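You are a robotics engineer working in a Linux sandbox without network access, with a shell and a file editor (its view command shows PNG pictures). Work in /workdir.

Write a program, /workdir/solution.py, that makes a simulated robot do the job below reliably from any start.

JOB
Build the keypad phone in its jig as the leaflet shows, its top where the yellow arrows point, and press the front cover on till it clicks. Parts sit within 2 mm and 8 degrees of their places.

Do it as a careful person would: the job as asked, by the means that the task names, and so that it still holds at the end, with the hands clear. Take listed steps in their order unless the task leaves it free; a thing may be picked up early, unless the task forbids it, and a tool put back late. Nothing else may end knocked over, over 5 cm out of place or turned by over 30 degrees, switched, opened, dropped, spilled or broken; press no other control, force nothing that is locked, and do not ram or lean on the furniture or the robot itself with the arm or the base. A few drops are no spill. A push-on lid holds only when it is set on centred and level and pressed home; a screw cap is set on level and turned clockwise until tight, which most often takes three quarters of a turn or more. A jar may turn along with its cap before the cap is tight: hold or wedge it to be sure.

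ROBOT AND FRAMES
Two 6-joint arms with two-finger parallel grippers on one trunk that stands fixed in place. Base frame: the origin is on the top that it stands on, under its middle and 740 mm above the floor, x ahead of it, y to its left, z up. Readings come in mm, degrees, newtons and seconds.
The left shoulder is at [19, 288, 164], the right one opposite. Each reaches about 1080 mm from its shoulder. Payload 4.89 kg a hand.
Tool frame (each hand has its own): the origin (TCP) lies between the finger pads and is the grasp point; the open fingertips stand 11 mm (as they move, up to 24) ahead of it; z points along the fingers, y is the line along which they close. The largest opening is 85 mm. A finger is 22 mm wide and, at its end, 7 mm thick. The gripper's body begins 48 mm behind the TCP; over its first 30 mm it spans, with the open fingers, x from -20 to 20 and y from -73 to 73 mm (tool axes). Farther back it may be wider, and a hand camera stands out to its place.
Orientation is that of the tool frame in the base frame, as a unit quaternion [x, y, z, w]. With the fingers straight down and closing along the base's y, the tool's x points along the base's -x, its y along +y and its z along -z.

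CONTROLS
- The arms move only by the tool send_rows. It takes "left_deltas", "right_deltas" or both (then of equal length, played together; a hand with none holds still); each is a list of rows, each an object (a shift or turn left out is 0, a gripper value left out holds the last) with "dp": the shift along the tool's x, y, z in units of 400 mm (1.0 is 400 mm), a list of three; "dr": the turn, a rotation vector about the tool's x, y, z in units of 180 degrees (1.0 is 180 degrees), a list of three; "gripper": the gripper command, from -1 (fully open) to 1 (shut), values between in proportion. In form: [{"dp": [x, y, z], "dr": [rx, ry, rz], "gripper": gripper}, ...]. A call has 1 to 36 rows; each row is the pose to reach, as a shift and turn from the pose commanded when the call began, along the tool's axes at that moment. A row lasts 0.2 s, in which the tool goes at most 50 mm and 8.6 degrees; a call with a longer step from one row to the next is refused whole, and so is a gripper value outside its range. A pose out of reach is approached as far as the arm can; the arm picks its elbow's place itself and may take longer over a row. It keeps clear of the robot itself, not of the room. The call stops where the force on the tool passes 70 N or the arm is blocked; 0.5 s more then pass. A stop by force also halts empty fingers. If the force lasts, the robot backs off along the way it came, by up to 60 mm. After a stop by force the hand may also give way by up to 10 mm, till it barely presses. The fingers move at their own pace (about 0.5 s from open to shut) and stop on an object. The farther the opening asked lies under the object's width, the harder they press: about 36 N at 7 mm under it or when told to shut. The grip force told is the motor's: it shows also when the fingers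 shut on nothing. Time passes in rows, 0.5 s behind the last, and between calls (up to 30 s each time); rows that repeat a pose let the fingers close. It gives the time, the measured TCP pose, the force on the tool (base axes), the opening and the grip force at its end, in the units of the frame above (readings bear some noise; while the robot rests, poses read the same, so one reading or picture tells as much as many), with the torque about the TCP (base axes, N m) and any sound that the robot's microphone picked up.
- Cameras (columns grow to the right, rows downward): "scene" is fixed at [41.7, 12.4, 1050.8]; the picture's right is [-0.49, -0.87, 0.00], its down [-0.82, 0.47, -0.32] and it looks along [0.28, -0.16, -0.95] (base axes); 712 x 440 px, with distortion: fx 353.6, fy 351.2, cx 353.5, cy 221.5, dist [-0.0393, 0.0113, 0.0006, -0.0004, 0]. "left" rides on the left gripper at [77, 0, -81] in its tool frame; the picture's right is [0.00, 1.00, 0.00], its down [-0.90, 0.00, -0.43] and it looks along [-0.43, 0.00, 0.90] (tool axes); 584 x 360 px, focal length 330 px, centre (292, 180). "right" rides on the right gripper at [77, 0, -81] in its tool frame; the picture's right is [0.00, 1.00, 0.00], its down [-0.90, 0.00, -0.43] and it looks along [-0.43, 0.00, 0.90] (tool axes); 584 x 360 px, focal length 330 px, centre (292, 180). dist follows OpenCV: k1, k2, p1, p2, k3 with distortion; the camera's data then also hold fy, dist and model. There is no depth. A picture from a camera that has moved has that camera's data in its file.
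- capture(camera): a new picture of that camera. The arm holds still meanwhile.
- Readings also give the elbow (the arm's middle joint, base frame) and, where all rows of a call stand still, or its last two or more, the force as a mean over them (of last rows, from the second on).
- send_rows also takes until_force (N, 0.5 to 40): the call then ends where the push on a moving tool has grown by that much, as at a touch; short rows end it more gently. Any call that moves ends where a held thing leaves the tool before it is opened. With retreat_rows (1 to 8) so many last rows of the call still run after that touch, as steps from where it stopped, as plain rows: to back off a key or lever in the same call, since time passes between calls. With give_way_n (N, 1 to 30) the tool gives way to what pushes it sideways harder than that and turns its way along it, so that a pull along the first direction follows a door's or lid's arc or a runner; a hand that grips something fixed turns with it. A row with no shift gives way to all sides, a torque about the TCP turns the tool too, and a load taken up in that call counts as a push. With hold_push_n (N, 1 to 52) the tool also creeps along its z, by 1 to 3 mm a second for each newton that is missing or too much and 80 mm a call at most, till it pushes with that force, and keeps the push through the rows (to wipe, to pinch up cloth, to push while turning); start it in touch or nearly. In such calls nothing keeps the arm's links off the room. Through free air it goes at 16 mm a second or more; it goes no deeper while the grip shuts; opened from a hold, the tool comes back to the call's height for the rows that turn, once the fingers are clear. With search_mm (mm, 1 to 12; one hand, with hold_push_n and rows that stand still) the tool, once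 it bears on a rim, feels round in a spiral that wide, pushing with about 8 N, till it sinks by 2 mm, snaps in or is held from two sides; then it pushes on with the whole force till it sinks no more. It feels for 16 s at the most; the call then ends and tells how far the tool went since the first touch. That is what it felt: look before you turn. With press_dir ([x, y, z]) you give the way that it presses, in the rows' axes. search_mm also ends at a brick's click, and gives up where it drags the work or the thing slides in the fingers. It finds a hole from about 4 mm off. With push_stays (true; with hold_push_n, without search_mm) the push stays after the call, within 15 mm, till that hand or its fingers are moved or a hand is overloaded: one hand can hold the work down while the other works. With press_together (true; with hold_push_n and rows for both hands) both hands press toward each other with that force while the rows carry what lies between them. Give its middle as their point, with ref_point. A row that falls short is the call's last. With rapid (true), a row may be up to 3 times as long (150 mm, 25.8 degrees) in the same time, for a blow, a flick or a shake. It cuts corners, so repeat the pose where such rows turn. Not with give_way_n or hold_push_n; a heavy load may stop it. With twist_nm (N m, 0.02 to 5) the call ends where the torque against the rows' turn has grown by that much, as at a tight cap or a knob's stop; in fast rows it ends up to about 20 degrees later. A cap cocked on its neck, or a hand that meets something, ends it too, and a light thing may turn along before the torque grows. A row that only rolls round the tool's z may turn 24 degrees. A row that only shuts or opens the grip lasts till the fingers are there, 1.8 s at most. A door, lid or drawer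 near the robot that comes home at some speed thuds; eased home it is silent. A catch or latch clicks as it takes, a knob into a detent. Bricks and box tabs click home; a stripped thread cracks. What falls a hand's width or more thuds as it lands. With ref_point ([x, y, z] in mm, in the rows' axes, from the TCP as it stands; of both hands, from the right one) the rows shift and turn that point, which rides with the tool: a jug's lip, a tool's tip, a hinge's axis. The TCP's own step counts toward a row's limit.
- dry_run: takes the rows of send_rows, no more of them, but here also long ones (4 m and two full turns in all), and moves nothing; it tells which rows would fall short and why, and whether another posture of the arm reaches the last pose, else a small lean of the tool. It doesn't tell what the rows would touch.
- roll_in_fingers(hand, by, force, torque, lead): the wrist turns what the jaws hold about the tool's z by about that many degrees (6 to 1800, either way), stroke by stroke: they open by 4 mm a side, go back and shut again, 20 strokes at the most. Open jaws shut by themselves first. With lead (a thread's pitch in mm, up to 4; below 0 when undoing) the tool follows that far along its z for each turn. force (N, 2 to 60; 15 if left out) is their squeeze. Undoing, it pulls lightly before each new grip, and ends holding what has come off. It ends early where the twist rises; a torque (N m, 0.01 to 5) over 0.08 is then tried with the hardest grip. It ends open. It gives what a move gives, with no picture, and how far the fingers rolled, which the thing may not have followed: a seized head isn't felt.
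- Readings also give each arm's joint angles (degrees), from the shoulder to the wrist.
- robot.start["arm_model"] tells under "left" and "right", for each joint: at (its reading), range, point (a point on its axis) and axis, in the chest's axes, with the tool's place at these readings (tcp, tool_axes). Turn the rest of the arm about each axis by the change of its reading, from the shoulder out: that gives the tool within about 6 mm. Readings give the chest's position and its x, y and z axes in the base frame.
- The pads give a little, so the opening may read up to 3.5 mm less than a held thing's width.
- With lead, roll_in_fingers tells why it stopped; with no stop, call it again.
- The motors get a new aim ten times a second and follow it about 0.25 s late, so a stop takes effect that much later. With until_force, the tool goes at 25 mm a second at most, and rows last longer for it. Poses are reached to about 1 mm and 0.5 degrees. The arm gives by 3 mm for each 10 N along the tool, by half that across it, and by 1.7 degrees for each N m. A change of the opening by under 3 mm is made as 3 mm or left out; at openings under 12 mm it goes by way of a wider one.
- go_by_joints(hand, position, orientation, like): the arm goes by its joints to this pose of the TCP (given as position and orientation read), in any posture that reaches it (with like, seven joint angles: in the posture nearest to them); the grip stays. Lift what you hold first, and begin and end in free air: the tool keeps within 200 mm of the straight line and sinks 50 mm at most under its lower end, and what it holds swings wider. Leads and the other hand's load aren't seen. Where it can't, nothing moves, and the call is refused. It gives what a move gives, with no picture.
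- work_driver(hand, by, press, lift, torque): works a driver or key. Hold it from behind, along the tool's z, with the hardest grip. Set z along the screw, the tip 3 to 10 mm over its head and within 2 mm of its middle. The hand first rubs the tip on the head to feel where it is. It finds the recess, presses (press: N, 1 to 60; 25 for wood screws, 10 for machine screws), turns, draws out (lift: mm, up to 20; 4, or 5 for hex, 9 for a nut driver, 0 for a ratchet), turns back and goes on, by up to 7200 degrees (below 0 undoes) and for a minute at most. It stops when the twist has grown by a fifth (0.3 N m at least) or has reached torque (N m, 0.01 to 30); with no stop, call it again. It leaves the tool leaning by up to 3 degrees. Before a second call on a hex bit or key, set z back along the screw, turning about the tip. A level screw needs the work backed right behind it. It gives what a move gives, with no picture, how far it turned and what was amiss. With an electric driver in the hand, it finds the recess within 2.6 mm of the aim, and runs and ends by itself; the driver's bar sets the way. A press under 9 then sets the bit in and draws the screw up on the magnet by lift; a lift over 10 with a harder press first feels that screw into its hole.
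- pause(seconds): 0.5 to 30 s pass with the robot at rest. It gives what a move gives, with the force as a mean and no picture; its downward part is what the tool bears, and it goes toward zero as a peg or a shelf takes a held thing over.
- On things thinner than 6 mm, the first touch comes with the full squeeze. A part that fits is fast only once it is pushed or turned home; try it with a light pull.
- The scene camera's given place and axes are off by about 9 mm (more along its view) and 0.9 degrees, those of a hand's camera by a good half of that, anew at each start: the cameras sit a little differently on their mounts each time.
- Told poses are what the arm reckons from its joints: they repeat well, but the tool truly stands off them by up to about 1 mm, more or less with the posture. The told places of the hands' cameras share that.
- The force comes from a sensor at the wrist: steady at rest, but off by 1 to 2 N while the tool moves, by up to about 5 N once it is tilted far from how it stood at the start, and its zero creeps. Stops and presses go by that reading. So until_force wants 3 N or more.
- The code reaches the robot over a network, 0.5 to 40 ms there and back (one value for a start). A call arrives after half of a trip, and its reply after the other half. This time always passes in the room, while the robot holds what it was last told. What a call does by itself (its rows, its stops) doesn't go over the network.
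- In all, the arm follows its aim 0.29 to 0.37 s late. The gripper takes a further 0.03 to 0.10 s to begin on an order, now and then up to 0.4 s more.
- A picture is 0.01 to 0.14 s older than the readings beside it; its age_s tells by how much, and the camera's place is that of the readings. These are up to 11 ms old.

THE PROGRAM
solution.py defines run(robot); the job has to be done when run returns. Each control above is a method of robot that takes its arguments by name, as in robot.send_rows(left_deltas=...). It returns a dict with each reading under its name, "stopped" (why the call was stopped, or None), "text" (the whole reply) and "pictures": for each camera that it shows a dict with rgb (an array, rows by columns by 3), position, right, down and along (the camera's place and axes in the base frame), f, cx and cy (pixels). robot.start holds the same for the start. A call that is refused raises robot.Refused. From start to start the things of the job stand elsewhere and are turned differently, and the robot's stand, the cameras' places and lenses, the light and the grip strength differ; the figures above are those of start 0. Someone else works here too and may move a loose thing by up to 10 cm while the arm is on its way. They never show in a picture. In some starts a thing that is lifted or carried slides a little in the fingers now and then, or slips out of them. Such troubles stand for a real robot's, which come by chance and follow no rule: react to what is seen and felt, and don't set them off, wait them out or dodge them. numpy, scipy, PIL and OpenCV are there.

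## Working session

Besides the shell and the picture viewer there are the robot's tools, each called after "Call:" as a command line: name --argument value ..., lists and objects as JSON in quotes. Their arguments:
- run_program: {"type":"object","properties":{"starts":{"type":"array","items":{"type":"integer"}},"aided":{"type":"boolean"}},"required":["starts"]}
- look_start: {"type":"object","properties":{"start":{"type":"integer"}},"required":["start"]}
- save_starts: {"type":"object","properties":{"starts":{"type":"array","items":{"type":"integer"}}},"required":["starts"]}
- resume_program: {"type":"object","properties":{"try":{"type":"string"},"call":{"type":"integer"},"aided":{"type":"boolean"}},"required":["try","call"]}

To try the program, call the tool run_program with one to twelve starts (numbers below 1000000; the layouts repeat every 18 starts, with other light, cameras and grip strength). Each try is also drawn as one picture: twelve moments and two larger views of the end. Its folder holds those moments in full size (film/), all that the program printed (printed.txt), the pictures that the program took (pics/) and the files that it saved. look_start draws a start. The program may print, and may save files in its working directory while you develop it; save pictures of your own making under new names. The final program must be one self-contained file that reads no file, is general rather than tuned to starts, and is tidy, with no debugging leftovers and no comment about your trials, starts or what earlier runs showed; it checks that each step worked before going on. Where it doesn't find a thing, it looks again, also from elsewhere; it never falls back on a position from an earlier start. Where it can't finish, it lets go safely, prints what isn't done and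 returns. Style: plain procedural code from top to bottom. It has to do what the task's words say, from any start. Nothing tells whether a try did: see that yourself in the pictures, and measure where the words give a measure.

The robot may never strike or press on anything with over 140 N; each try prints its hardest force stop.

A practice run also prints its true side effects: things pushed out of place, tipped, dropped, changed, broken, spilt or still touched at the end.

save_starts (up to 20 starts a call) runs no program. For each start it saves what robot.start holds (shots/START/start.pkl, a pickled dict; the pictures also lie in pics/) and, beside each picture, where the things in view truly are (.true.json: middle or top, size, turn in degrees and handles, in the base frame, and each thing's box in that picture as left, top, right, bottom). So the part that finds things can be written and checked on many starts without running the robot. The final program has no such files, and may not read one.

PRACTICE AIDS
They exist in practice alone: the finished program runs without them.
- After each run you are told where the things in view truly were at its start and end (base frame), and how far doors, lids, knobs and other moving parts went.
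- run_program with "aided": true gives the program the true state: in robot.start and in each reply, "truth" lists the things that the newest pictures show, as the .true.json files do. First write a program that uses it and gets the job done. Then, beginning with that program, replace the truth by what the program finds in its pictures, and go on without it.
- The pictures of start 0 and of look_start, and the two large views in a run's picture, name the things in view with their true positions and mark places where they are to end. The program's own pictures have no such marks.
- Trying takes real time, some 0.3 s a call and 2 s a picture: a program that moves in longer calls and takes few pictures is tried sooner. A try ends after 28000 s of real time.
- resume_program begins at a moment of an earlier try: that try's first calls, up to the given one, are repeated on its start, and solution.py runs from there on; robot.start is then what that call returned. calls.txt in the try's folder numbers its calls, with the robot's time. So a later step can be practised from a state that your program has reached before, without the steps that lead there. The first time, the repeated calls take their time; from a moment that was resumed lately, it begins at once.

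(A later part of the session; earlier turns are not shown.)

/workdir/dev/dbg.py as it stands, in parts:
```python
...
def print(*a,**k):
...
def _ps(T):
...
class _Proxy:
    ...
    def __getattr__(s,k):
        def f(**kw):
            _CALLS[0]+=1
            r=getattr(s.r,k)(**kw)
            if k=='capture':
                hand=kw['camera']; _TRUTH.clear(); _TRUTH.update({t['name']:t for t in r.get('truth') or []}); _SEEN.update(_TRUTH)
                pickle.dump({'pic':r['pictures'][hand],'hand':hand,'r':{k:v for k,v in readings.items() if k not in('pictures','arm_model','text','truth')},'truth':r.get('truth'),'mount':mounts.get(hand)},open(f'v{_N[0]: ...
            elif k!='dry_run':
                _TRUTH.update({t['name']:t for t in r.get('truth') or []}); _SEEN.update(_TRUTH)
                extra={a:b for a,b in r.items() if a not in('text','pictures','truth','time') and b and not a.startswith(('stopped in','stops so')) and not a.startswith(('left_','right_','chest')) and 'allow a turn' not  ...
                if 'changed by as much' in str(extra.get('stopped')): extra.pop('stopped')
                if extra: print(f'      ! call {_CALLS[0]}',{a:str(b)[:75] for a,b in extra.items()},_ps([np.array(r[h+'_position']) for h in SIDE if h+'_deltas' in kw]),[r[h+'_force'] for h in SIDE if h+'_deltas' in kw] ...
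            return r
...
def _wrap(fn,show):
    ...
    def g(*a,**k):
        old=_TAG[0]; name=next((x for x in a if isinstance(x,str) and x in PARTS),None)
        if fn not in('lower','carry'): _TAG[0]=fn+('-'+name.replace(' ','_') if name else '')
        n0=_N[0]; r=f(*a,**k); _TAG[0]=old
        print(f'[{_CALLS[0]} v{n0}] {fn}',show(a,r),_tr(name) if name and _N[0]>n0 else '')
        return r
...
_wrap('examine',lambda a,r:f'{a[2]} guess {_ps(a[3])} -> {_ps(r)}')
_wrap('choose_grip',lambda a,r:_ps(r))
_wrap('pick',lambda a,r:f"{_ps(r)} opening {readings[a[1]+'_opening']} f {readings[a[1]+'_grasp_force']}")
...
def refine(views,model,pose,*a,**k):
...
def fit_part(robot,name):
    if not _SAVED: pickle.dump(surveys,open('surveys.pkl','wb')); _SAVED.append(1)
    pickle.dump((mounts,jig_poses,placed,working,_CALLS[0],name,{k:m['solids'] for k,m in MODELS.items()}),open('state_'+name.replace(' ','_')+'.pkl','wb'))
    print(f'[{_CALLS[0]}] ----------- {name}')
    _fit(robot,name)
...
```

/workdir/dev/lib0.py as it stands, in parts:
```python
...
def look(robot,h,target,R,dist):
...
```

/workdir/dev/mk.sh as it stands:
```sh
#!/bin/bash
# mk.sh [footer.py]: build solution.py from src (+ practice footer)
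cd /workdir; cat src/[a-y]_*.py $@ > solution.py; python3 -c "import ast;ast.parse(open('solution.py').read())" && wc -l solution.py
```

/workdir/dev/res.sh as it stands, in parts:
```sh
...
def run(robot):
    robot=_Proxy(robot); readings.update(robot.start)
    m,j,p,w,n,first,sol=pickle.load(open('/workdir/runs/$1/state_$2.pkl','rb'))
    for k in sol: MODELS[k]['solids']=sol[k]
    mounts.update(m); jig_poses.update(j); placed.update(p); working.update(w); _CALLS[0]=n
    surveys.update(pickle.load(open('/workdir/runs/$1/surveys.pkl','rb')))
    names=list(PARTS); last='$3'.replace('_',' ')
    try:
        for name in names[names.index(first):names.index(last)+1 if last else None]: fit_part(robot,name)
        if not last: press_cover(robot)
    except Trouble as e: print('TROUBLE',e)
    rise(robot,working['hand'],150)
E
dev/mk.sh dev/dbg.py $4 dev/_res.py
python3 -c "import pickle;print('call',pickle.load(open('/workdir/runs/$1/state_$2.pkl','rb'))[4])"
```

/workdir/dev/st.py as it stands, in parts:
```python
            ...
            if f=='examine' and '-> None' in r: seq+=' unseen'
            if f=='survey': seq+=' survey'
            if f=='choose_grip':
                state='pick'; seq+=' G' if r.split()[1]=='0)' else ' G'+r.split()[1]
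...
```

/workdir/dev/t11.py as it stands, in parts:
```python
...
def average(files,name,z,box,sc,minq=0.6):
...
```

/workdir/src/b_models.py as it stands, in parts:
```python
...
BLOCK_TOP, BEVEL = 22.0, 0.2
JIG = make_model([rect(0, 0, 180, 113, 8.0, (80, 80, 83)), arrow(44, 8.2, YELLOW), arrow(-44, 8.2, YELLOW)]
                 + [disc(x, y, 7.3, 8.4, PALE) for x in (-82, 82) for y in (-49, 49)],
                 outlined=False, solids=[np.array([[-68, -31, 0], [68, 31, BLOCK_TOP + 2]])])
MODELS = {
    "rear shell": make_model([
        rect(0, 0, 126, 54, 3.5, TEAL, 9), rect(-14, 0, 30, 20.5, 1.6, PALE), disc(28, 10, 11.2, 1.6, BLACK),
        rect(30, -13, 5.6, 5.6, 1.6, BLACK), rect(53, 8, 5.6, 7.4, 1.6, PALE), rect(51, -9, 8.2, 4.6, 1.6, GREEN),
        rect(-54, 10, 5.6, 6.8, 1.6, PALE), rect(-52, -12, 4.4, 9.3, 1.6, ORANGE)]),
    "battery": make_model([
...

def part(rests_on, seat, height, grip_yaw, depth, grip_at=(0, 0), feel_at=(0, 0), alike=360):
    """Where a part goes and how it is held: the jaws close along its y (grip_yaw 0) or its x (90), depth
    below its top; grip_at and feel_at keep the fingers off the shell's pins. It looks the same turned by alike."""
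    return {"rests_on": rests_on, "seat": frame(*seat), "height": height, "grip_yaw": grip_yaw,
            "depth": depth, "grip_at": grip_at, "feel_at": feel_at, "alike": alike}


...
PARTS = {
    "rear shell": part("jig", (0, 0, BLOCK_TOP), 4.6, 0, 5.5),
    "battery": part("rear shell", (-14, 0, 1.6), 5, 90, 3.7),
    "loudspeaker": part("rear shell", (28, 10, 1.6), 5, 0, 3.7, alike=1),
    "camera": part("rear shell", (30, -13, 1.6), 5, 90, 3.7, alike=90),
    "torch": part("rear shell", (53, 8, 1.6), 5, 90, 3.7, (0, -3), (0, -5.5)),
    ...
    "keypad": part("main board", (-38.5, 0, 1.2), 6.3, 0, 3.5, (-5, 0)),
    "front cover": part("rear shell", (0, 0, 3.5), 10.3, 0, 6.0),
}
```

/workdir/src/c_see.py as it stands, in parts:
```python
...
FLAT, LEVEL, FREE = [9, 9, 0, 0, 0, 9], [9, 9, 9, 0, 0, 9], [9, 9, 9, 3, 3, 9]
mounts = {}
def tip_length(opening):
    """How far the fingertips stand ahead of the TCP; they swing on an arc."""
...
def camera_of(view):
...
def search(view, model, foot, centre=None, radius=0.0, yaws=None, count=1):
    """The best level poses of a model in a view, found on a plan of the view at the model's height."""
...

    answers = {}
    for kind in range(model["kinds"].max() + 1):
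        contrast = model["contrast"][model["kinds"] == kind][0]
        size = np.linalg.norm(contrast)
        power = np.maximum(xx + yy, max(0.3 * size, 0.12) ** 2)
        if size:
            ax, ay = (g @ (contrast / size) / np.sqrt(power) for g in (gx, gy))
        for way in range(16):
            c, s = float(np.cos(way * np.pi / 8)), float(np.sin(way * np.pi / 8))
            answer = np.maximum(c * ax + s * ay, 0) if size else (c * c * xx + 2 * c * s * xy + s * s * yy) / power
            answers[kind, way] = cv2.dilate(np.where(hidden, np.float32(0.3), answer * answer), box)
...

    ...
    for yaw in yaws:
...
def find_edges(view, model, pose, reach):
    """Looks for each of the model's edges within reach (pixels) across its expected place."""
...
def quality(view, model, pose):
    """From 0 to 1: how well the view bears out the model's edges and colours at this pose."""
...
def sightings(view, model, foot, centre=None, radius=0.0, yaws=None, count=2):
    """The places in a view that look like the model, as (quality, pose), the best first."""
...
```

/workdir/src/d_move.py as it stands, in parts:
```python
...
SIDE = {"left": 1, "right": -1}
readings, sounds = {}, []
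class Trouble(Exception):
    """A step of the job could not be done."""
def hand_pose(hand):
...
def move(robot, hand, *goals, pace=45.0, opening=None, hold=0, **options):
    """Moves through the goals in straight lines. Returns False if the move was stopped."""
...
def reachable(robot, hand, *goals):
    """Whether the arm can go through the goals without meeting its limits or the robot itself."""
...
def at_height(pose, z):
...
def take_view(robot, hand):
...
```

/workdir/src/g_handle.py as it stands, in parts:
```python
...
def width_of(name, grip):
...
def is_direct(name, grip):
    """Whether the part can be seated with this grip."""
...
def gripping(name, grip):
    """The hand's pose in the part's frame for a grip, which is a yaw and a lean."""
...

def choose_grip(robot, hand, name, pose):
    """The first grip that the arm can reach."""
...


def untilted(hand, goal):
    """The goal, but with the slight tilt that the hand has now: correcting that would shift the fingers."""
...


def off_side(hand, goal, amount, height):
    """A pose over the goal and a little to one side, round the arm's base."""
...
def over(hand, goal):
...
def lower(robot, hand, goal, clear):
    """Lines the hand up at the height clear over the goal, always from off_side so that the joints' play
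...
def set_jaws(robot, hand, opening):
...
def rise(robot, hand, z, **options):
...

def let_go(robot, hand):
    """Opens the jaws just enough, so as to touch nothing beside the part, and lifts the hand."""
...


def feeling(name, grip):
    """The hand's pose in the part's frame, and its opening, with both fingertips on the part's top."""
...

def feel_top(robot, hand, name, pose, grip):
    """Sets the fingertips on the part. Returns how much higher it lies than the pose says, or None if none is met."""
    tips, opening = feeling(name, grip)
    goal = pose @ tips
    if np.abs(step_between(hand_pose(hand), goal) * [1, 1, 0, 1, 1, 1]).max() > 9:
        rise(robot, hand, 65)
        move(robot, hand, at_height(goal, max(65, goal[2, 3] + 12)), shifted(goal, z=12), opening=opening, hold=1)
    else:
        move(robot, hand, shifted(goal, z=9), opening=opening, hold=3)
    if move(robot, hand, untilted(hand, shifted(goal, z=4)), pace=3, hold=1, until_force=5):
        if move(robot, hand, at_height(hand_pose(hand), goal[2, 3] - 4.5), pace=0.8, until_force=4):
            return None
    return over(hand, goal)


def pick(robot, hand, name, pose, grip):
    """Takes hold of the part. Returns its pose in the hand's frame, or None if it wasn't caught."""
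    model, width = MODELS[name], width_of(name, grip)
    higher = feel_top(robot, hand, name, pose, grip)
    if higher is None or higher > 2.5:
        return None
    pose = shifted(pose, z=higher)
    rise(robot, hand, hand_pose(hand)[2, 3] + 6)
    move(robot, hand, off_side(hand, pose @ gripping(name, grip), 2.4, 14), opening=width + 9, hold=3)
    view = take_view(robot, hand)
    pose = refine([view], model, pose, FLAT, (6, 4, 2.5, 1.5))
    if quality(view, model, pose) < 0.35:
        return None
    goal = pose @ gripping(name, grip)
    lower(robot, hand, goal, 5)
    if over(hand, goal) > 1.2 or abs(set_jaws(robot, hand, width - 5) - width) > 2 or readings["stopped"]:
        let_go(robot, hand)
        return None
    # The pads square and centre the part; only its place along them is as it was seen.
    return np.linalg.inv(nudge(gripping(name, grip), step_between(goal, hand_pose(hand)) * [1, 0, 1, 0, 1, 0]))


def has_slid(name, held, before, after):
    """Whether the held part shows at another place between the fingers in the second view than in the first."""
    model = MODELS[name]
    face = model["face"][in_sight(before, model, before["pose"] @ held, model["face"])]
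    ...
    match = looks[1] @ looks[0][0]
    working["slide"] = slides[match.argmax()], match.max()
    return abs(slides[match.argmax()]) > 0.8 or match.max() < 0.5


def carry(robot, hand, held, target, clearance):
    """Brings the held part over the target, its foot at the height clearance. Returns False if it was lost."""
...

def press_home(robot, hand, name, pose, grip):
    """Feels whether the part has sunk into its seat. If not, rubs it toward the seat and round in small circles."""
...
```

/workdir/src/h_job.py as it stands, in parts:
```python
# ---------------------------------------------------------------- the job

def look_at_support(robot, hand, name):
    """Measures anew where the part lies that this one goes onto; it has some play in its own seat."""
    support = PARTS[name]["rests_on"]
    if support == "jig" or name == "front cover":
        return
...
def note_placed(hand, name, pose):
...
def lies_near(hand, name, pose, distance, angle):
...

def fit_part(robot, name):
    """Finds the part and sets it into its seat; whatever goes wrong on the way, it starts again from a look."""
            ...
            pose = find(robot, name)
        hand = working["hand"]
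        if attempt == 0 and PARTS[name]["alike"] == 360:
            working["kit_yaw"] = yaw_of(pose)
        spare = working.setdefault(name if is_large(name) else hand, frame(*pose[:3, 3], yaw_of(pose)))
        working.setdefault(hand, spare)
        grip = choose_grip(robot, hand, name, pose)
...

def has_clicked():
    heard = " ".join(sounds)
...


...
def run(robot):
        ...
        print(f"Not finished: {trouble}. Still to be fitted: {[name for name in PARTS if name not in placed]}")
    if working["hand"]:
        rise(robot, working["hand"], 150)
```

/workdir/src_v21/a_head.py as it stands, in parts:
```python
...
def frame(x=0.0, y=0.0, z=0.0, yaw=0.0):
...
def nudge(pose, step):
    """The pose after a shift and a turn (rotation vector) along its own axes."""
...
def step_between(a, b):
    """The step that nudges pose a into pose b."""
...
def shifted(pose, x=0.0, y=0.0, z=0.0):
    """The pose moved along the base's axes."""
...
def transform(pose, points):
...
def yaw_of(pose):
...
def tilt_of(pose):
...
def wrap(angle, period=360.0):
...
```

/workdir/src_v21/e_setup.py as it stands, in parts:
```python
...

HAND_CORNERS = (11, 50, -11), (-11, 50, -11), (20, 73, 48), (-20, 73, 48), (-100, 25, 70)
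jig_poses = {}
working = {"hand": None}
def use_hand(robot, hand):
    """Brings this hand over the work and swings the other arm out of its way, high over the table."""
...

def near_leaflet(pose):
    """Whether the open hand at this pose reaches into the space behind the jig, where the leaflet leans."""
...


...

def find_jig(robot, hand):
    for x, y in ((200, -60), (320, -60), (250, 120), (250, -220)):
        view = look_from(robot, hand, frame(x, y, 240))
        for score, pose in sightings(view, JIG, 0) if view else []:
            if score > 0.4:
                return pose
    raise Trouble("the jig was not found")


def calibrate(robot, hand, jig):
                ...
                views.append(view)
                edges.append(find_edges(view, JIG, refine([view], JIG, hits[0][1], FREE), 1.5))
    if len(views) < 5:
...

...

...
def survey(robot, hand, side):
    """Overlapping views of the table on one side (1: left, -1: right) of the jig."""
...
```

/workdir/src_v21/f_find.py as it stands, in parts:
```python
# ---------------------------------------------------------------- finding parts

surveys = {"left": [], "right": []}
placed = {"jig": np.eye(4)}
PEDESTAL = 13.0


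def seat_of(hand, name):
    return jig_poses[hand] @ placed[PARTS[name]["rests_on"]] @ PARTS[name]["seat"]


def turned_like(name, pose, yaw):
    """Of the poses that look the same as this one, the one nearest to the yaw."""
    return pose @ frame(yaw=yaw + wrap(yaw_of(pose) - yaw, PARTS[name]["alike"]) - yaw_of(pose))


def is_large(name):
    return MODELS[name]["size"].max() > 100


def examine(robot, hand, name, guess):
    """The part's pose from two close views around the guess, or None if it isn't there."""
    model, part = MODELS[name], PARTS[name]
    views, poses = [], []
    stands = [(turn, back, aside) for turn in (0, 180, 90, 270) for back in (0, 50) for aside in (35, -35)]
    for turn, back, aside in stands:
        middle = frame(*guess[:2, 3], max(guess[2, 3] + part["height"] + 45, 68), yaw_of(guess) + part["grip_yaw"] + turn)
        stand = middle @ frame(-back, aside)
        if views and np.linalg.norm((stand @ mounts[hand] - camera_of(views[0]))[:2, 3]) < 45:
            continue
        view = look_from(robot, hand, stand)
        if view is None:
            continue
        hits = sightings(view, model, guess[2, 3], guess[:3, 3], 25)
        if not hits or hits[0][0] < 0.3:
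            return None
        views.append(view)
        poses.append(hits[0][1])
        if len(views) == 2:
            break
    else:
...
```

```bash
cd /workdir; python3 - <<'E'
import glob,re,collections,numpy as np
np.set_printoptions(precision=2,suppress=True,linewidth=200)
Z=collections.defaultdict(list)
for f in sorted(glob.glob('runs/022*/log.txt')):
    L=open(f).read()
    for m in re.finditer(r'----------- (.*?)\n(.*?)(?=\[\d+\] -----------|\Z)',L,re.S):
        k=re.search(r'has_slid False.*?lower err \[(.*?)\]',m[2],re.S)
        if k: Z[m[1]].append(float(k[1].split()[2]))
for n in Z: print(n,Z[n])
E
sed -n '/----------- camera/,$p' runs/023_start4/log.txt | cut -c1-200 | head -40
```

```text
rear shell [1.05, 1.15, 1.45, 1.35, 0.85, 2.05]
battery [0.52, 1.02, 0.22, 0.92, 1.32, 1.62]
loudspeaker [0.55, 2.05, 1.65, 1.85, 0.55, 1.05]
camera [1.72, 1.92, 0.52, 1.92, 2.32, 1.02]
torch [2.02, 1.82, 2.22, 2.52, 2.22, 2.32]
headphone socket [1.88, 1.88, 2.58, 2.78, 1.88, 2.08]
charging socket [2.12, 1.82, 2.32, 2.42, 1.92, 2.72]
motor [2.62, 2.02, 1.92, 0.42, 2.62, 2.72]
main board [0.01, -0.29, -0.09, 0.21, -0.09, 0.01]
display [1.5, 1.8, 1.2, 1.1, 1.2, 1.0]
earpiece [1.48, 0.68, 1.38, 1.48, 0.88, 1.48]
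call key strip [0.99, 1.29, 1.89, 1.39, 1.29, 1.59]
keypad [0.89, 0.29, 0.19, 0.59, 0.29, 0.69]
front cover [5.25, 1.45, 1.65, 1.04, 1.65, 1.75]
[280] ----------- camera
[283 v58] look_at_support <-0.13 0.58 22.00 | -0.1 t0.0> 
[289 v59] examine camera guess <224.13 239.17 13.00 | 11.6 t0.0> -> <224.33 239.18 12.39 | 11.8 t0.0>  TRUE [225.0, 240.0, 16.0] 12 t0 z[13.0, 18.0]
[290 v61] choose_grip (90, 0) 
[294 v61] feel_top camera -0.02 F [0.0, 0.1, 1.9] TRUE [225.0, 240.0, 16.0] 12 t0 z[13.0, 18.0] 
      refine: hand-frame shift [-0.03  0.09] yaw 0.0 q 0.72
[299 v62] lower err [-0.05 -0.04  0.04] yaw -0.25 F [0.0, 0.4, 1.0] 
[300 v61] pick <-0.00 0.00 -25.83 | -90.0 t0.1> opening 9.9 f 18.6  TRUE [225.0, 240.0, 16.0] 12 t0 z[13.0, 18.0]
[304 v64] has_slid False (0.00, 0.97) opening 9.9 at <299.40 -61.93 35.97 | -1.4 t0.2> TRUE [300.0, -61.0, 39.0] -1 t0 z[37.0, 42.0] 
      offset camera -1.4 0.7
[309 v64] lower err [ 0.17 -0.21  2.17] yaw -0.18 F [-0.1, -0.3, 1.8] 
[314 v64] feel_top camera 1.77 F [0.4, -0.4, 1.8] TRUE [301.0, -62.0, 27.0] -3 t12 z[23.0, 31.0] 
[319 v64] feel_top camera 1.77 F [0.3, 0.1, 1.6] TRUE [299.0, -64.0, 27.0] -2 t16 z[23.0, 31.0] 
[324 v64] feel_top camera -3.23 F [-0.1, 0.6, 1.4] TRUE [290.0, -64.0, 27.0] 0 t14 z[24.0, 31.0] 
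[325 v64] press_home camera False 
[331 v64] examine camera guess <301.31 -62.87 22.90 | 0.0 t0.0> -> <291.41 -62.22 24.39 | 21.4 t0.0>  TRUE [293.0, -62.0, 28.0] 15 t16 z[24.0, 32.0]
[334 v66] look_at_support <-0.38 0.19 22.00 | -0.3 t0.0>  TRUE [293.0, -62.0, 28.0] 15 t16 z[24.0, 32.0]
[335 v67] choose_grip (90, 0) 
[339 v67] feel_top camera 0.47 F [-0.2, 0.2, 1.7] TRUE [291.0, -62.0, 28.0] 15 t1 z[25.0, 31.0] 
      refine: hand-frame shift [0.13 1.86] yaw 46.4 q 0.54
[348 v68] lower err [-0.03 -0.45  0.14] yaw 0.02 F [0.0, -0.3, 1.3] 
      ! call 351 {'stopped': 'stopped in row 3 (right hand): the held thing left the tool; the commanded '} ([289.4 -62.8  61.3]) [[-0.2, -0.1, 0.0]]
[351 v67] pick None opening 4.1 f 0.0  TRUE [289.0, -63.0, 26.0] -17 t0 z[24.0, 29.0]
[357 v68] examine camera guess <291.41 -62.22 24.39 | 21.4 t0.0> -> <288.38 -62.97 23.00 | -19.4 t0.0>  TRUE [289.0, -63.0, 26.0] -17 t0 z[24.0, 29.0]
[360 v70] look_at_support <-0.18 0.20 22.00 | -0.1 t0.0>  TRUE [289.0, -63.0, 26.0] -17 t0 z[24.0, 29.0]
[361 v71] choose_grip (90, 0) 
[365 v71] feel_top camera -0.04 F [-0.5, 0.5, 1.2] TRUE [289.0, -63.0, 26.0] -17 t0 z[23.0, 29.0] 
      refine: hand-frame shift [0.06 0.02] yaw 2.8 q 0.74
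[370 v72] lower err [-0.18 -0.1   3.64] yaw -0.05 F [-0.2, -0.2, 1.3] 
[372 v71] pick None opening 22.1 f 0.0  TRUE [289.0, -63.0, 26.0] -17 t0 z[23.0, 29.0]
[378 v72] examine camera guess <288.38 -62.97 23.00 | -19.4 t0.0> -> <288.29 -63.24 23.24 | -16.1 t0.0>  TRUE [289.0, -63.0, 26.0] -17 t0 z[23.0, 29.0]
[381 v74] look_at_support <-0.18 0.30 22.00 | -0.1 t0.0>  TRUE [289.0, -63.0, 26.0] -17 t0 z[23.0, 29.0]
[382 v75] choose_grip (90, 0) 
[386 v75] feel_top camera -0.28 F [0.1, 0.1, 1.5] TRUE [289.0, -63.0, 26.0] -17 t0 z[23.0, 29.0] 
      refine: hand-frame shift [0.24 0.18] yaw -1.9 q 0.68
[394 v76] lower err [ 0.32 -0.15  3.74] yaw -0.14 F [-0.1, 0.1, 1.5] 
[396 v75] pick None opening 22.1 f 0.0  TRUE [289.0, -63.0, 26.0] -17 t0 z[23.0, 29.0]
[402 v76] examine camera guess <288.29 -63.24 23.24 | -16.1 t0.0> -> <288.10 -63.14 23.25 | -14.1 t0.0>  TRUE [289.0, -63.0, 26.0] -17 t0 z[23.0, 29.0]
[405 v78] look_at_support <-0.38 0.31 22.00 | -0.1 t0.0>  TRUE [289.0, -63.0, 26.0] -17 t0 z[23.0, 29.0]
[406 v79] choose_grip (90, 0) 
```

```bash
cd /workdir && rm -rf src_v23 && cp -r src src_v23 && python3 - <<'E'
def sub(p,a,b):
    s=open(p).read(); assert a in s,(p,a); open(p,'w').write(s.replace(a,b))
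p='src/e_setup.py'
sub(p,'HAND_CORNERS = (11, 50, -11), (-11, 50, -11), (20, 73, 48), (-20, 73, 48), (-100, 25, 70)\n','')
s=open(p).read(); a=s.index('def near_leaflet'); b=s.index('def find_jig')
s=s[:a]+'''def near_leaflet(pose, opening):
    """Whether the hand at this pose reaches into the space behind the jig, where the leaflet leans."""
    tip = opening / 2 + 7, -tip_length(opening)
    outline = (11, *tip), (-11, *tip), (20, 73, 48), (-20, 73, 48), (-100, 25, 70)
    corners = transform(pose, [(x, side * y, z) for side in (-1, 1) for x, y, z in outline])
    return any((corners[:, 0] - 0.45 * corners[:, 2] > jig[0, 3] + 110).any() for jig in jig_poses.values())


def go_over(robot, hand, goal, opening):
    """Brings the hand over the goal, if the goal is in reach. Where space is tight, it turns nearer the table's middle."""
    start, above = (at_height(pose, max(pose[2, 3], 68)) for pose in (hand_pose(hand), goal))
    inward = -100 * np.sign(goal[1, 3])
    for way in ([start, above], [start, shifted(start, 40, inward), shifted(above, 40, inward), above]):
        if reachable(robot, hand, *way, goal):
            return move(robot, hand, *way, opening=opening, hold=2)
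    return False


def look_from(robot, hand, pose):
    """A view from this pose, or None if the arm can't get there."""
    return take_view(robot, hand) if not near_leaflet(pose, 85) and go_over(robot, hand, pose, 85) else None


'''+s[b:]
open(p,'w').write(s)
sub(p,'((200, -60), (320, -60), (250, 120), (250, -220))','((200, -60), (320, -60), (330, 40), (250, -220))')
sub(p,'''            if score > 0.4:
                return pose
''','''            if score > 0.45:
                return frame(*pose[:2, 3], 0, yaw_of(pose))
''')
sub(p,'find_edges(view, JIG, refine([view], JIG, hits[0][1], FREE), 1.5)','find_edges(view, JIG, hits[0][1], 1.5)')

open('src/f_find.py','w').write('''# ---------------------------------------------------------------- finding parts

surveys = {"left": [], "right": []}
placed = {"jig": np.eye(4)}
PEDESTAL = 13.0


def seat_of(hand, name):
    return jig_poses[hand] @ placed[PARTS[name]["rests_on"]] @ PARTS[name]["seat"]


def turned_like(name, pose, yaw):
    """Of the poses that look the same as this one, the one nearest to the yaw."""
    return pose @ frame(yaw=yaw + wrap(yaw_of(pose) - yaw, PARTS[name]["alike"]) - yaw_of(pose))


def is_large(name):
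    return MODELS[name]["size"].max() > 100


def is_taken(hand, name, pose):
    """Whether a part can't lie at this pose: on the leaflet, under the table, in the jig's block or in a fitted part."""
    x, y, z = transform(np.linalg.inv(jig_poses[hand]), pose[:3, 3])
    in_block = abs(x) < 63 and abs(y) < 27 and z < BLOCK_TOP - 1.5
    fitted = [other for other in placed if other in PARTS and other != name and not is_large(other)]
    return x > 150 or not -3 < z < 45 or in_block or any(np.linalg.norm(placed[other][:3, 3] - (x, y, z)) < 4 for other in fitted)


def best_fit(views, name, starts):
    """The pose that suits the views best, as (quality, pose). It is level unless a tilted one is clearly better."""
    model, tilt = MODELS[name], 4 if is_large(name) else 12

    def fit(start, freedom, handicap):
        pose = refine(views, model, start, freedom, (6, 4, 2.5, 1.5))
        return np.mean([quality(view, model, pose) for view in views]) - handicap, pose

    fits = [fit(start, LEVEL, 0) for start in starts]
    if is_large(name) or max(score for score, _ in fits) < 0.6:
        leans = (0, 0), (tilt, 0), (-tilt, 0), (0, tilt), (0, -tilt)
        fits += [fit(nudge(start, [0, 0, 0, *lean, 0]), FREE, 0.06) for start in starts for lean in leans]
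    return max(fits, key=lambda hit: hit[0])


def examine(robot, hand, name, guess):
    """The part's pose from two close views around the guess, or None if it isn't there."""
    model, part = MODELS[name], PARTS[name]
    views, poses, misses = [], [], 0
    stands = [(turn, back, aside) for turn in (0, 180, 90, 270) for back in (0, 50) for aside in (35, -35)]
    for turn, back, aside in stands:
        middle = frame(*guess[:2, 3], max(guess[2, 3] + part["height"] + 45, 68), yaw_of(guess) + part["grip_yaw"] + turn)
        stand = middle @ frame(-back, aside)
        if views and np.linalg.norm((stand @ mounts[hand] - camera_of(views[0]))[:2, 3]) < 45:
            continue
        view = look_from(robot, hand, stand)
        if view is None:
            continue
        hits = sightings(view, model, guess[2, 3], guess[:3, 3], 25)
        if hits and hits[0][0] > 0.25:
            views.append(view)
            poses.append(hits[0][1])
        else:
            misses += 1
        if len(views) == 2 or misses == 2:
            break
    if len(views) < 2:
        return None

    # The two sight lines to the part meet at its true height.
    centre = np.average(model["points"], axis=0, weights=model["weights"])
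    eyes = [camera_of(view)[:3, 3] for view in views]
    rays = [transform(pose, centre) - eye for pose, eye in zip(poses, eyes)]
    depths = np.linalg.lstsq(np.c_[rays[0], -rays[1]], eyes[1] - eyes[0], rcond=None)[0]
    yaws = [yaw_of(turned_like(name, pose, yaw_of(guess))) for pose in poses]
    yaws = yaws[:1] if abs(wrap(yaws[1] - yaws[0])) < 5 else yaws
    score, pose = best_fit(views, name, [frame(*eyes[0] + depths[0] * rays[0], yaw) @ frame(*-centre) for yaw in yaws])
    return None if score < 0.45 or is_taken(hand, name, pose) else turned_like(name, pose, yaw_of(guess))


def guesses(name, views, feet):
    """Places in the views that may be the part lying at one of these heights, as (hand, pose), the most likely first."""
    hits = []
    for view in views:
        for foot in feet:
            for score, pose in sightings(view, MODELS[name], foot):
                if pose[0, 3] < jig_poses[view["hand"]][0, 3] + 150 and score > 0.3:
                    hits.append((score, view["hand"], frame(*pose[:3, 3], yaw_of(pose))))
                    if score > 0.8:
                        yield hits[-1][1:]
    for _, hand, pose in sorted(hits, key=lambda hit: -hit[0]):
        yield hand, pose


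def follow_up(robot, name, views, feet):
    """Examines the likeliest places in the views. Returns the part's pose as the working hand sees it, or None."""
    tried = []
    for hand, guess in guesses(name, views, feet):
        if len(tried) < 3 and all(np.linalg.norm(guess[:2, 3] - place) > 15 for place in tried):
            tried.append(guess[:2, 3])
            use_hand(robot, hand)
            pose = examine(robot, hand, name, turned_like(name, guess, working["kit_yaw"]))
            if pose is not None:
                return pose
    return None


def look_around(robot, name, place):
    """Searches near a place where the part has been, at any height."""
    hand = working["hand"]
    stands = [frame(*place[:2], 95, yaw) @ frame(0, aside) for yaw, aside in ((0, 30), (0, -30), (-SIDE[hand] * 90, 0))]
    views = [look_from(robot, hand, stand) for stand in stands]
    return follow_up(robot, name, [view for view in views if view], (3, PEDESTAL, 25))


def find(robot, name):
    """The part's pose as the working hand sees it: by the old surveys, else by new ones, else around the jig."""
    hands = sorted(SIDE, key=lambda hand: hand != working["hand"])
    pose = follow_up(robot, name, surveys[hands[0]] + surveys[hands[1]], [5 if name == "front cover" else PEDESTAL])
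    for hand in sorted(SIDE, key=lambda hand: hand != working["hand"]):
        if pose is None:
            use_hand(robot, hand)
            surveys[hand] = survey(robot, hand, -SIDE[hand])
            pose = follow_up(robot, name, surveys[hand], (3, PEDESTAL))
    for ahead in (0, -110, 70):
        if pose is None:
            pose = look_around(robot, name, jig_poses[working["hand"]][:3, 3] + (ahead, 0, 0))
    if pose is None:
        raise Trouble(f"the {name} was not found")
    return pose


''')

p='src/g_handle.py'
s=open(p).read(); a=s.index('def choose_grip'); b=s.index('def untilted')
s=s[:a]+'''def reach_for(robot, hand, name, pose, crosswise):
    """Brings the hand over the part for the most upright grip that the arm can reach, and returns that grip."""
    turns = (90, 270, 0, 180) if crosswise else (0, 180, 90, 270)
    grips = [(PARTS[name]["grip_yaw"] + turn, lean) for lean in (0, 15, -15, 30, 45, -30) for turn in turns]
    for grip in sorted(grips, key=lambda grip: near_leaflet(pose @ gripping(name, grip), width_of(name, grip) + 9)):
        if width_of(name, grip) < 70 and go_over(robot, hand, pose @ gripping(name, grip), feeling(name, grip)[1]):
            return grip
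    raise Trouble(f"the {name} is out of reach")


'''+s[b:]
a=s.index('def feel_top'); b=s.index('def has_slid')
s=s[:a]+'''def feel_top(robot, hand, name, pose, grip):
    """Sets the fingertips on the part. Returns how much higher it lies than the pose says, or None if none is met."""
    tips, opening = feeling(name, grip)
    goal = pose @ tips
    if np.abs(step_between(hand_pose(hand), goal) * [1, 1, 0, 1, 1, 1]).max() > 12:
        go_over(robot, hand, shifted(goal, z=12), opening)
    move(robot, hand, shifted(goal, z=10), opening=opening, hold=3)
    if move(robot, hand, untilted(hand, shifted(goal, z=4)), pace=3, hold=1, until_force=5):
        if move(robot, hand, at_height(hand_pose(hand), goal[2, 3] - 4.5), pace=0.8, until_force=4):
            return None
    return over(hand, goal)


def pick(robot, hand, name, pose, grip):
    """Takes hold of the part. Returns its pose in the hand's frame, or None if it wasn't caught."""
    model, width = MODELS[name], width_of(name, grip)
    higher = feel_top(robot, hand, name, pose, grip)
    if higher is None:
        return None
    pose = shifted(pose, z=higher if higher < 2.5 else 0)
    rise(robot, hand, hand_pose(hand)[2, 3] + 6)
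    move(robot, hand, off_side(hand, pose @ gripping(name, grip), 2.4, 14), opening=width + 9, hold=3)
    view = take_view(robot, hand)
    seen = refine([view], model, pose, FLAT, (6, 4, 2.5, 1.5))
    pose = turned_like(name, seen, yaw_of(pose))
    if quality(view, model, seen) < 0.3:
        return None
    # Where the fingers land on a neighbour, they try again nearer together and farther along the part.
    for along in (0, 7, -7):
        goal = pose @ gripping(name, grip) @ frame(along)
        lower(robot, hand, goal, 5)
        if over(hand, goal) < 1.2:
            break
        move(robot, hand, shifted(hand_pose(hand), z=7), opening=width + 5, hold=3)
    if over(hand, goal) > 1.2 or abs(set_jaws(robot, hand, width - 5) - width) > 2 or readings["stopped"]:
        let_go(robot, hand)
        return None
    # The pads square and centre the part; only its place along them is as it was seen.
    slip = step_between(goal, hand_pose(hand)) * [1, 0, 1, 0, 1, 0]
    return np.linalg.inv(nudge(gripping(name, grip) @ frame(along), slip))


'''+s[b:]
a=s.index('def press_home')
s=s[:a]+'''def set_down(robot, hand):
    """Lowers what the hand holds till it rests on something, and lets go."""
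    move(robot, hand, at_height(hand_pose(hand), 15), pace=2, until_force=5)
    let_go(robot, hand)


def press_home(robot, hand, name, pose):
    """Presses lightly on the part and, if it lies high beside its seat, strokes it there. Returns whether it has sunk in."""
    seat, grip, proud = seat_of(hand, name), (PARTS[name]["grip_yaw"], 0), PARTS[name]["proud"]
    if abs(wrap(yaw_of(hand_pose(hand)) - yaw_of(seat) - grip[0])) > 135:
        grip = grip[0] + 180, 0
    pose = frame(*pose[:2, 3], seat[2, 3], yaw_of(pose))
    higher = feel_top(robot, hand, name, pose, grip)
    way = (seat - pose)[:2, 3]
    if higher is not None and 0.6 < higher - proud < 6 and way.any():
        beyond = shifted(seat @ feeling(name, grip)[0], *1.5 * way / np.linalg.norm(way))
        move(robot, hand, hand_pose(hand), hold=3, hold_push_n=3)
        move(robot, hand, untilted(hand, at_height(beyond, hand_pose(hand)[2, 3])), pace=0.5, hold=3, hold_push_n=3)
        rise(robot, hand, hand_pose(hand)[2, 3] + 6)
        higher = feel_top(robot, hand, name, seat, grip)
    rise(robot, hand, hand_pose(hand)[2, 3] + 6)
    return higher is not None and -1.3 < higher < 0.7 + proud


'''
s=s.replace('''    working["slide"] = slides[match.argmax()], match.max()
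''','''    working["slide"] = slides[match.argmax()], match.max()
''')
open(p,'w').write(s)

p='src/b_models.py'
sub(p,'''def part(rests_on, seat, height, grip_yaw, depth, grip_at=(0, 0), feel_at=(0, 0), alike=360):''','''def part(rests_on, seat, height, grip_yaw, depth, grip_at=(0, 0), feel_at=(0, 0), alike=360, proud=0.0):''')
sub(p,'''It looks the same turned by alike."""''','''It looks the same turned by
    alike, and stands proud by so much till it is pressed home."""''')
sub(p,'''"alike": alike}''','''"alike": alike, "proud": proud}''')
sub(p,'''10.3, 0, 6.0),''','''10.3, 0, 6.0, proud=1.7),''')

p='src/h_job.py'
s=open(p).read(); a=s.index('def fit_part'); b=s.index('def has_clicked')
s=s[:a]+'''def put_in_seat(robot, hand, name, pose, crosswise):
    """Picks the part up and brings it to its seat. If the grip doesn't suit the seat or the part slides, it goes
    to a free place instead. Returns where it should be now, and whether that is its seat."""
    spare = spares.setdefault(name if is_large(name) else hand, pose)
    spares.setdefault(hand, spare)
    grip = reach_for(robot, hand, name, pose, crosswise)
    held = pick(robot, hand, name, pose, grip)
    if held is None:
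        return pose, False
    first_view = take_view(robot, hand)
    seat = seat_of(hand, name)
    clearance = seat[2, 3] + 14
    upright = is_large(name) or tilt_of(pose) < 6
    if is_direct(name, grip) and upright and abs(np.linalg.inv(held) - gripping(name, grip))[:2, 3].max() < 3:
        if carry(robot, hand, held, seat, clearance) and not has_slid(name, held, first_view, take_view(robot, hand)):
            lower(robot, hand, shifted(seat @ np.linalg.inv(held), z=-0.2), 5)
            if holds(hand, width_of(name, grip)):
                let_go(robot, hand)
                return seat, True
    if holds(hand, width_of(name, grip)):
        if carry(robot, hand, held, frame(*spare[:3, 3], yaw_of(pose)), clearance) or holds(hand, width_of(name, grip)):
            set_down(robot, hand)
    below = hand_pose(hand) @ held
    over_jig = (np.abs(transform(np.linalg.inv(jig_poses[hand]), below[:3, 3])[:2]) < (68, 31)).all()
    return frame(*below[:2, 3], seat[2, 3] if over_jig else PEDESTAL, yaw_of(below)), False


def fit_part(robot, name):
    """Finds the part and sets it into its seat; whatever goes wrong on the way, it goes on from a new look."""
    look_at_support(robot, working["hand"], name)
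    hand = working["hand"]
    pose = find(robot, name)
    if PARTS[name]["alike"] == 360:
        working["kit_yaw"] = yaw_of(pose)
    strokes = misses = 0
    for _ in range(14):
        if hand != working["hand"] or strokes:
            hand = working["hand"]
            look_at_support(robot, hand, name)
        if lies_near(hand, name, pose, 5, 20) and strokes < 3:
            guess, sunk = seat_of(hand, name), press_home(robot, hand, name, pose)
            strokes += 1
        else:
            guess, in_seat = put_in_seat(robot, hand, name, pose, misses % 2)
            sunk = in_seat and press_home(robot, hand, name, guess)
            strokes, misses = (3, misses + 1) if guess is pose else (0, 0)
        pose = examine(robot, hand, name, guess)
        if sunk and pose is not None and lies_near(hand, name, pose, 1.9, 9):
            note_placed(hand, name, pose)
            return
        if pose is None:
            pose = look_around(robot, name, guess[:3, 3])
        if pose is None:
            pose = find(robot, name)
    raise Trouble(f"the {name} could not be seated")


'''+s[b:]
s=s.replace('''# ---------------------------------------------------------------- the job

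''','''# ---------------------------------------------------------------- the job

spares = {}


''')
s=s.replace('''    if working["hand"]:
        rise(robot, working["hand"], 150)''','''    hand = working["hand"]
    if hand:
        if holds(hand, 5):
            set_down(robot, hand)
        rise(robot, hand, 150)''')
open(p,'w').write(s)
sub('src/g_handle.py','''def let_go(robot, hand):''','''def holds(hand, width):
    return readings[hand + "_opening"] > width - 2.5 and readings[hand + "_grasp_force"] > 5


def let_go(robot, hand):''')
sub('dev/dbg.py',"_wrap('choose_grip',lambda a,r:_ps(r))","_wrap('reach_for',lambda a,r:_ps(r))\n_wrap('look_around',lambda a,r:_ps(r))\n_wrap('set_down',lambda a,r:_ps(hand_pose(a[1])))\n_wrap('best_fit',lambda a,r:_ps(r))")
sub('dev/dbg.py',"('lower','carry')","('lower','carry','best_fit')")
sub('dev/dbg.py',"(mounts,jig_poses,placed,working,","(mounts,jig_poses,placed,{**working,'spares':spares},")
sub('dev/dbg.py',"if a not in('text','pictures','truth','time')","if a not in('text','pictures','truth','time','head pan, tilt')")
sub('dev/res.sh',"working.update(w);","working.update(w); spares.update(w.get('spares',{}));")
sub('dev/st.py',"f=='choose_grip'","f=='reach_for'")
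sub('dev/st.py',"            if f=='survey'","            if f=='look_around': seq+=' around'\n            if f=='set_down': seq+=' aside'\n            if f=='survey'")
E
grep -h 'pick <' runs/02[23]*/log.txt | sed 's/.*opening//' | awk '{print $1,$3}' | sort -n | awk '{k=int($1+.5); if(!(k in m)||$2<m[k])m[k]=$2} END{for(k in m)print k,m[k]}' | sort -n | tr '\n' ';'; dev/mk.sh dev/dbg.py
```

```text
7 20.8;9 18.1;10 17.5;14 16.9;18 16.9;34 12.9;35 15.6;36 20.9;38 17.0;49 17.1;50 17.4;54 17.2;1134 solution.py
```

```bash
cd /workdir && python3 - <<'E'
def sub(p,a,b):
    s=open(p).read(); assert a in s,(p,a); open(p,'w').write(s.replace(a,b))
p='src/h_job.py'
sub(p,'''    if is_direct(name, grip) and upright and abs(np.linalg.inv(held) - gripping(name, grip))[:2, 3].max() < 3:
''','''    centred = np.linalg.norm((held @ gripping(name, grip))[:2, 3]) < 3
    if is_direct(name, grip) and upright and centred:
''')
sub(p,'''and strokes < 3:''','''and strokes < 2:''')
sub(p,'''strokes, misses = (3, misses + 1) if guess is pose else (0, 0)''','''strokes, misses = 0, misses + 1 if guess is pose else 0''')
sub(p,'range(14)','range(16)')
sub('src/g_handle.py','''    move(robot, hand, shifted(goal, z=10), opening=opening, hold=3)
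    if move(robot, hand, untilted(hand, shifted(goal, z=4)), pace=3, hold=1, until_force=5):
''','''    if (move(robot, hand, shifted(goal, z=10), opening=opening, hold=3, until_force=8)
            and move(robot, hand, untilted(hand, shifted(goal, z=4)), pace=3, hold=1, until_force=5)):
''')
E
dev/mk.sh dev/dbg.py
```

```text
1135 solution.py
```

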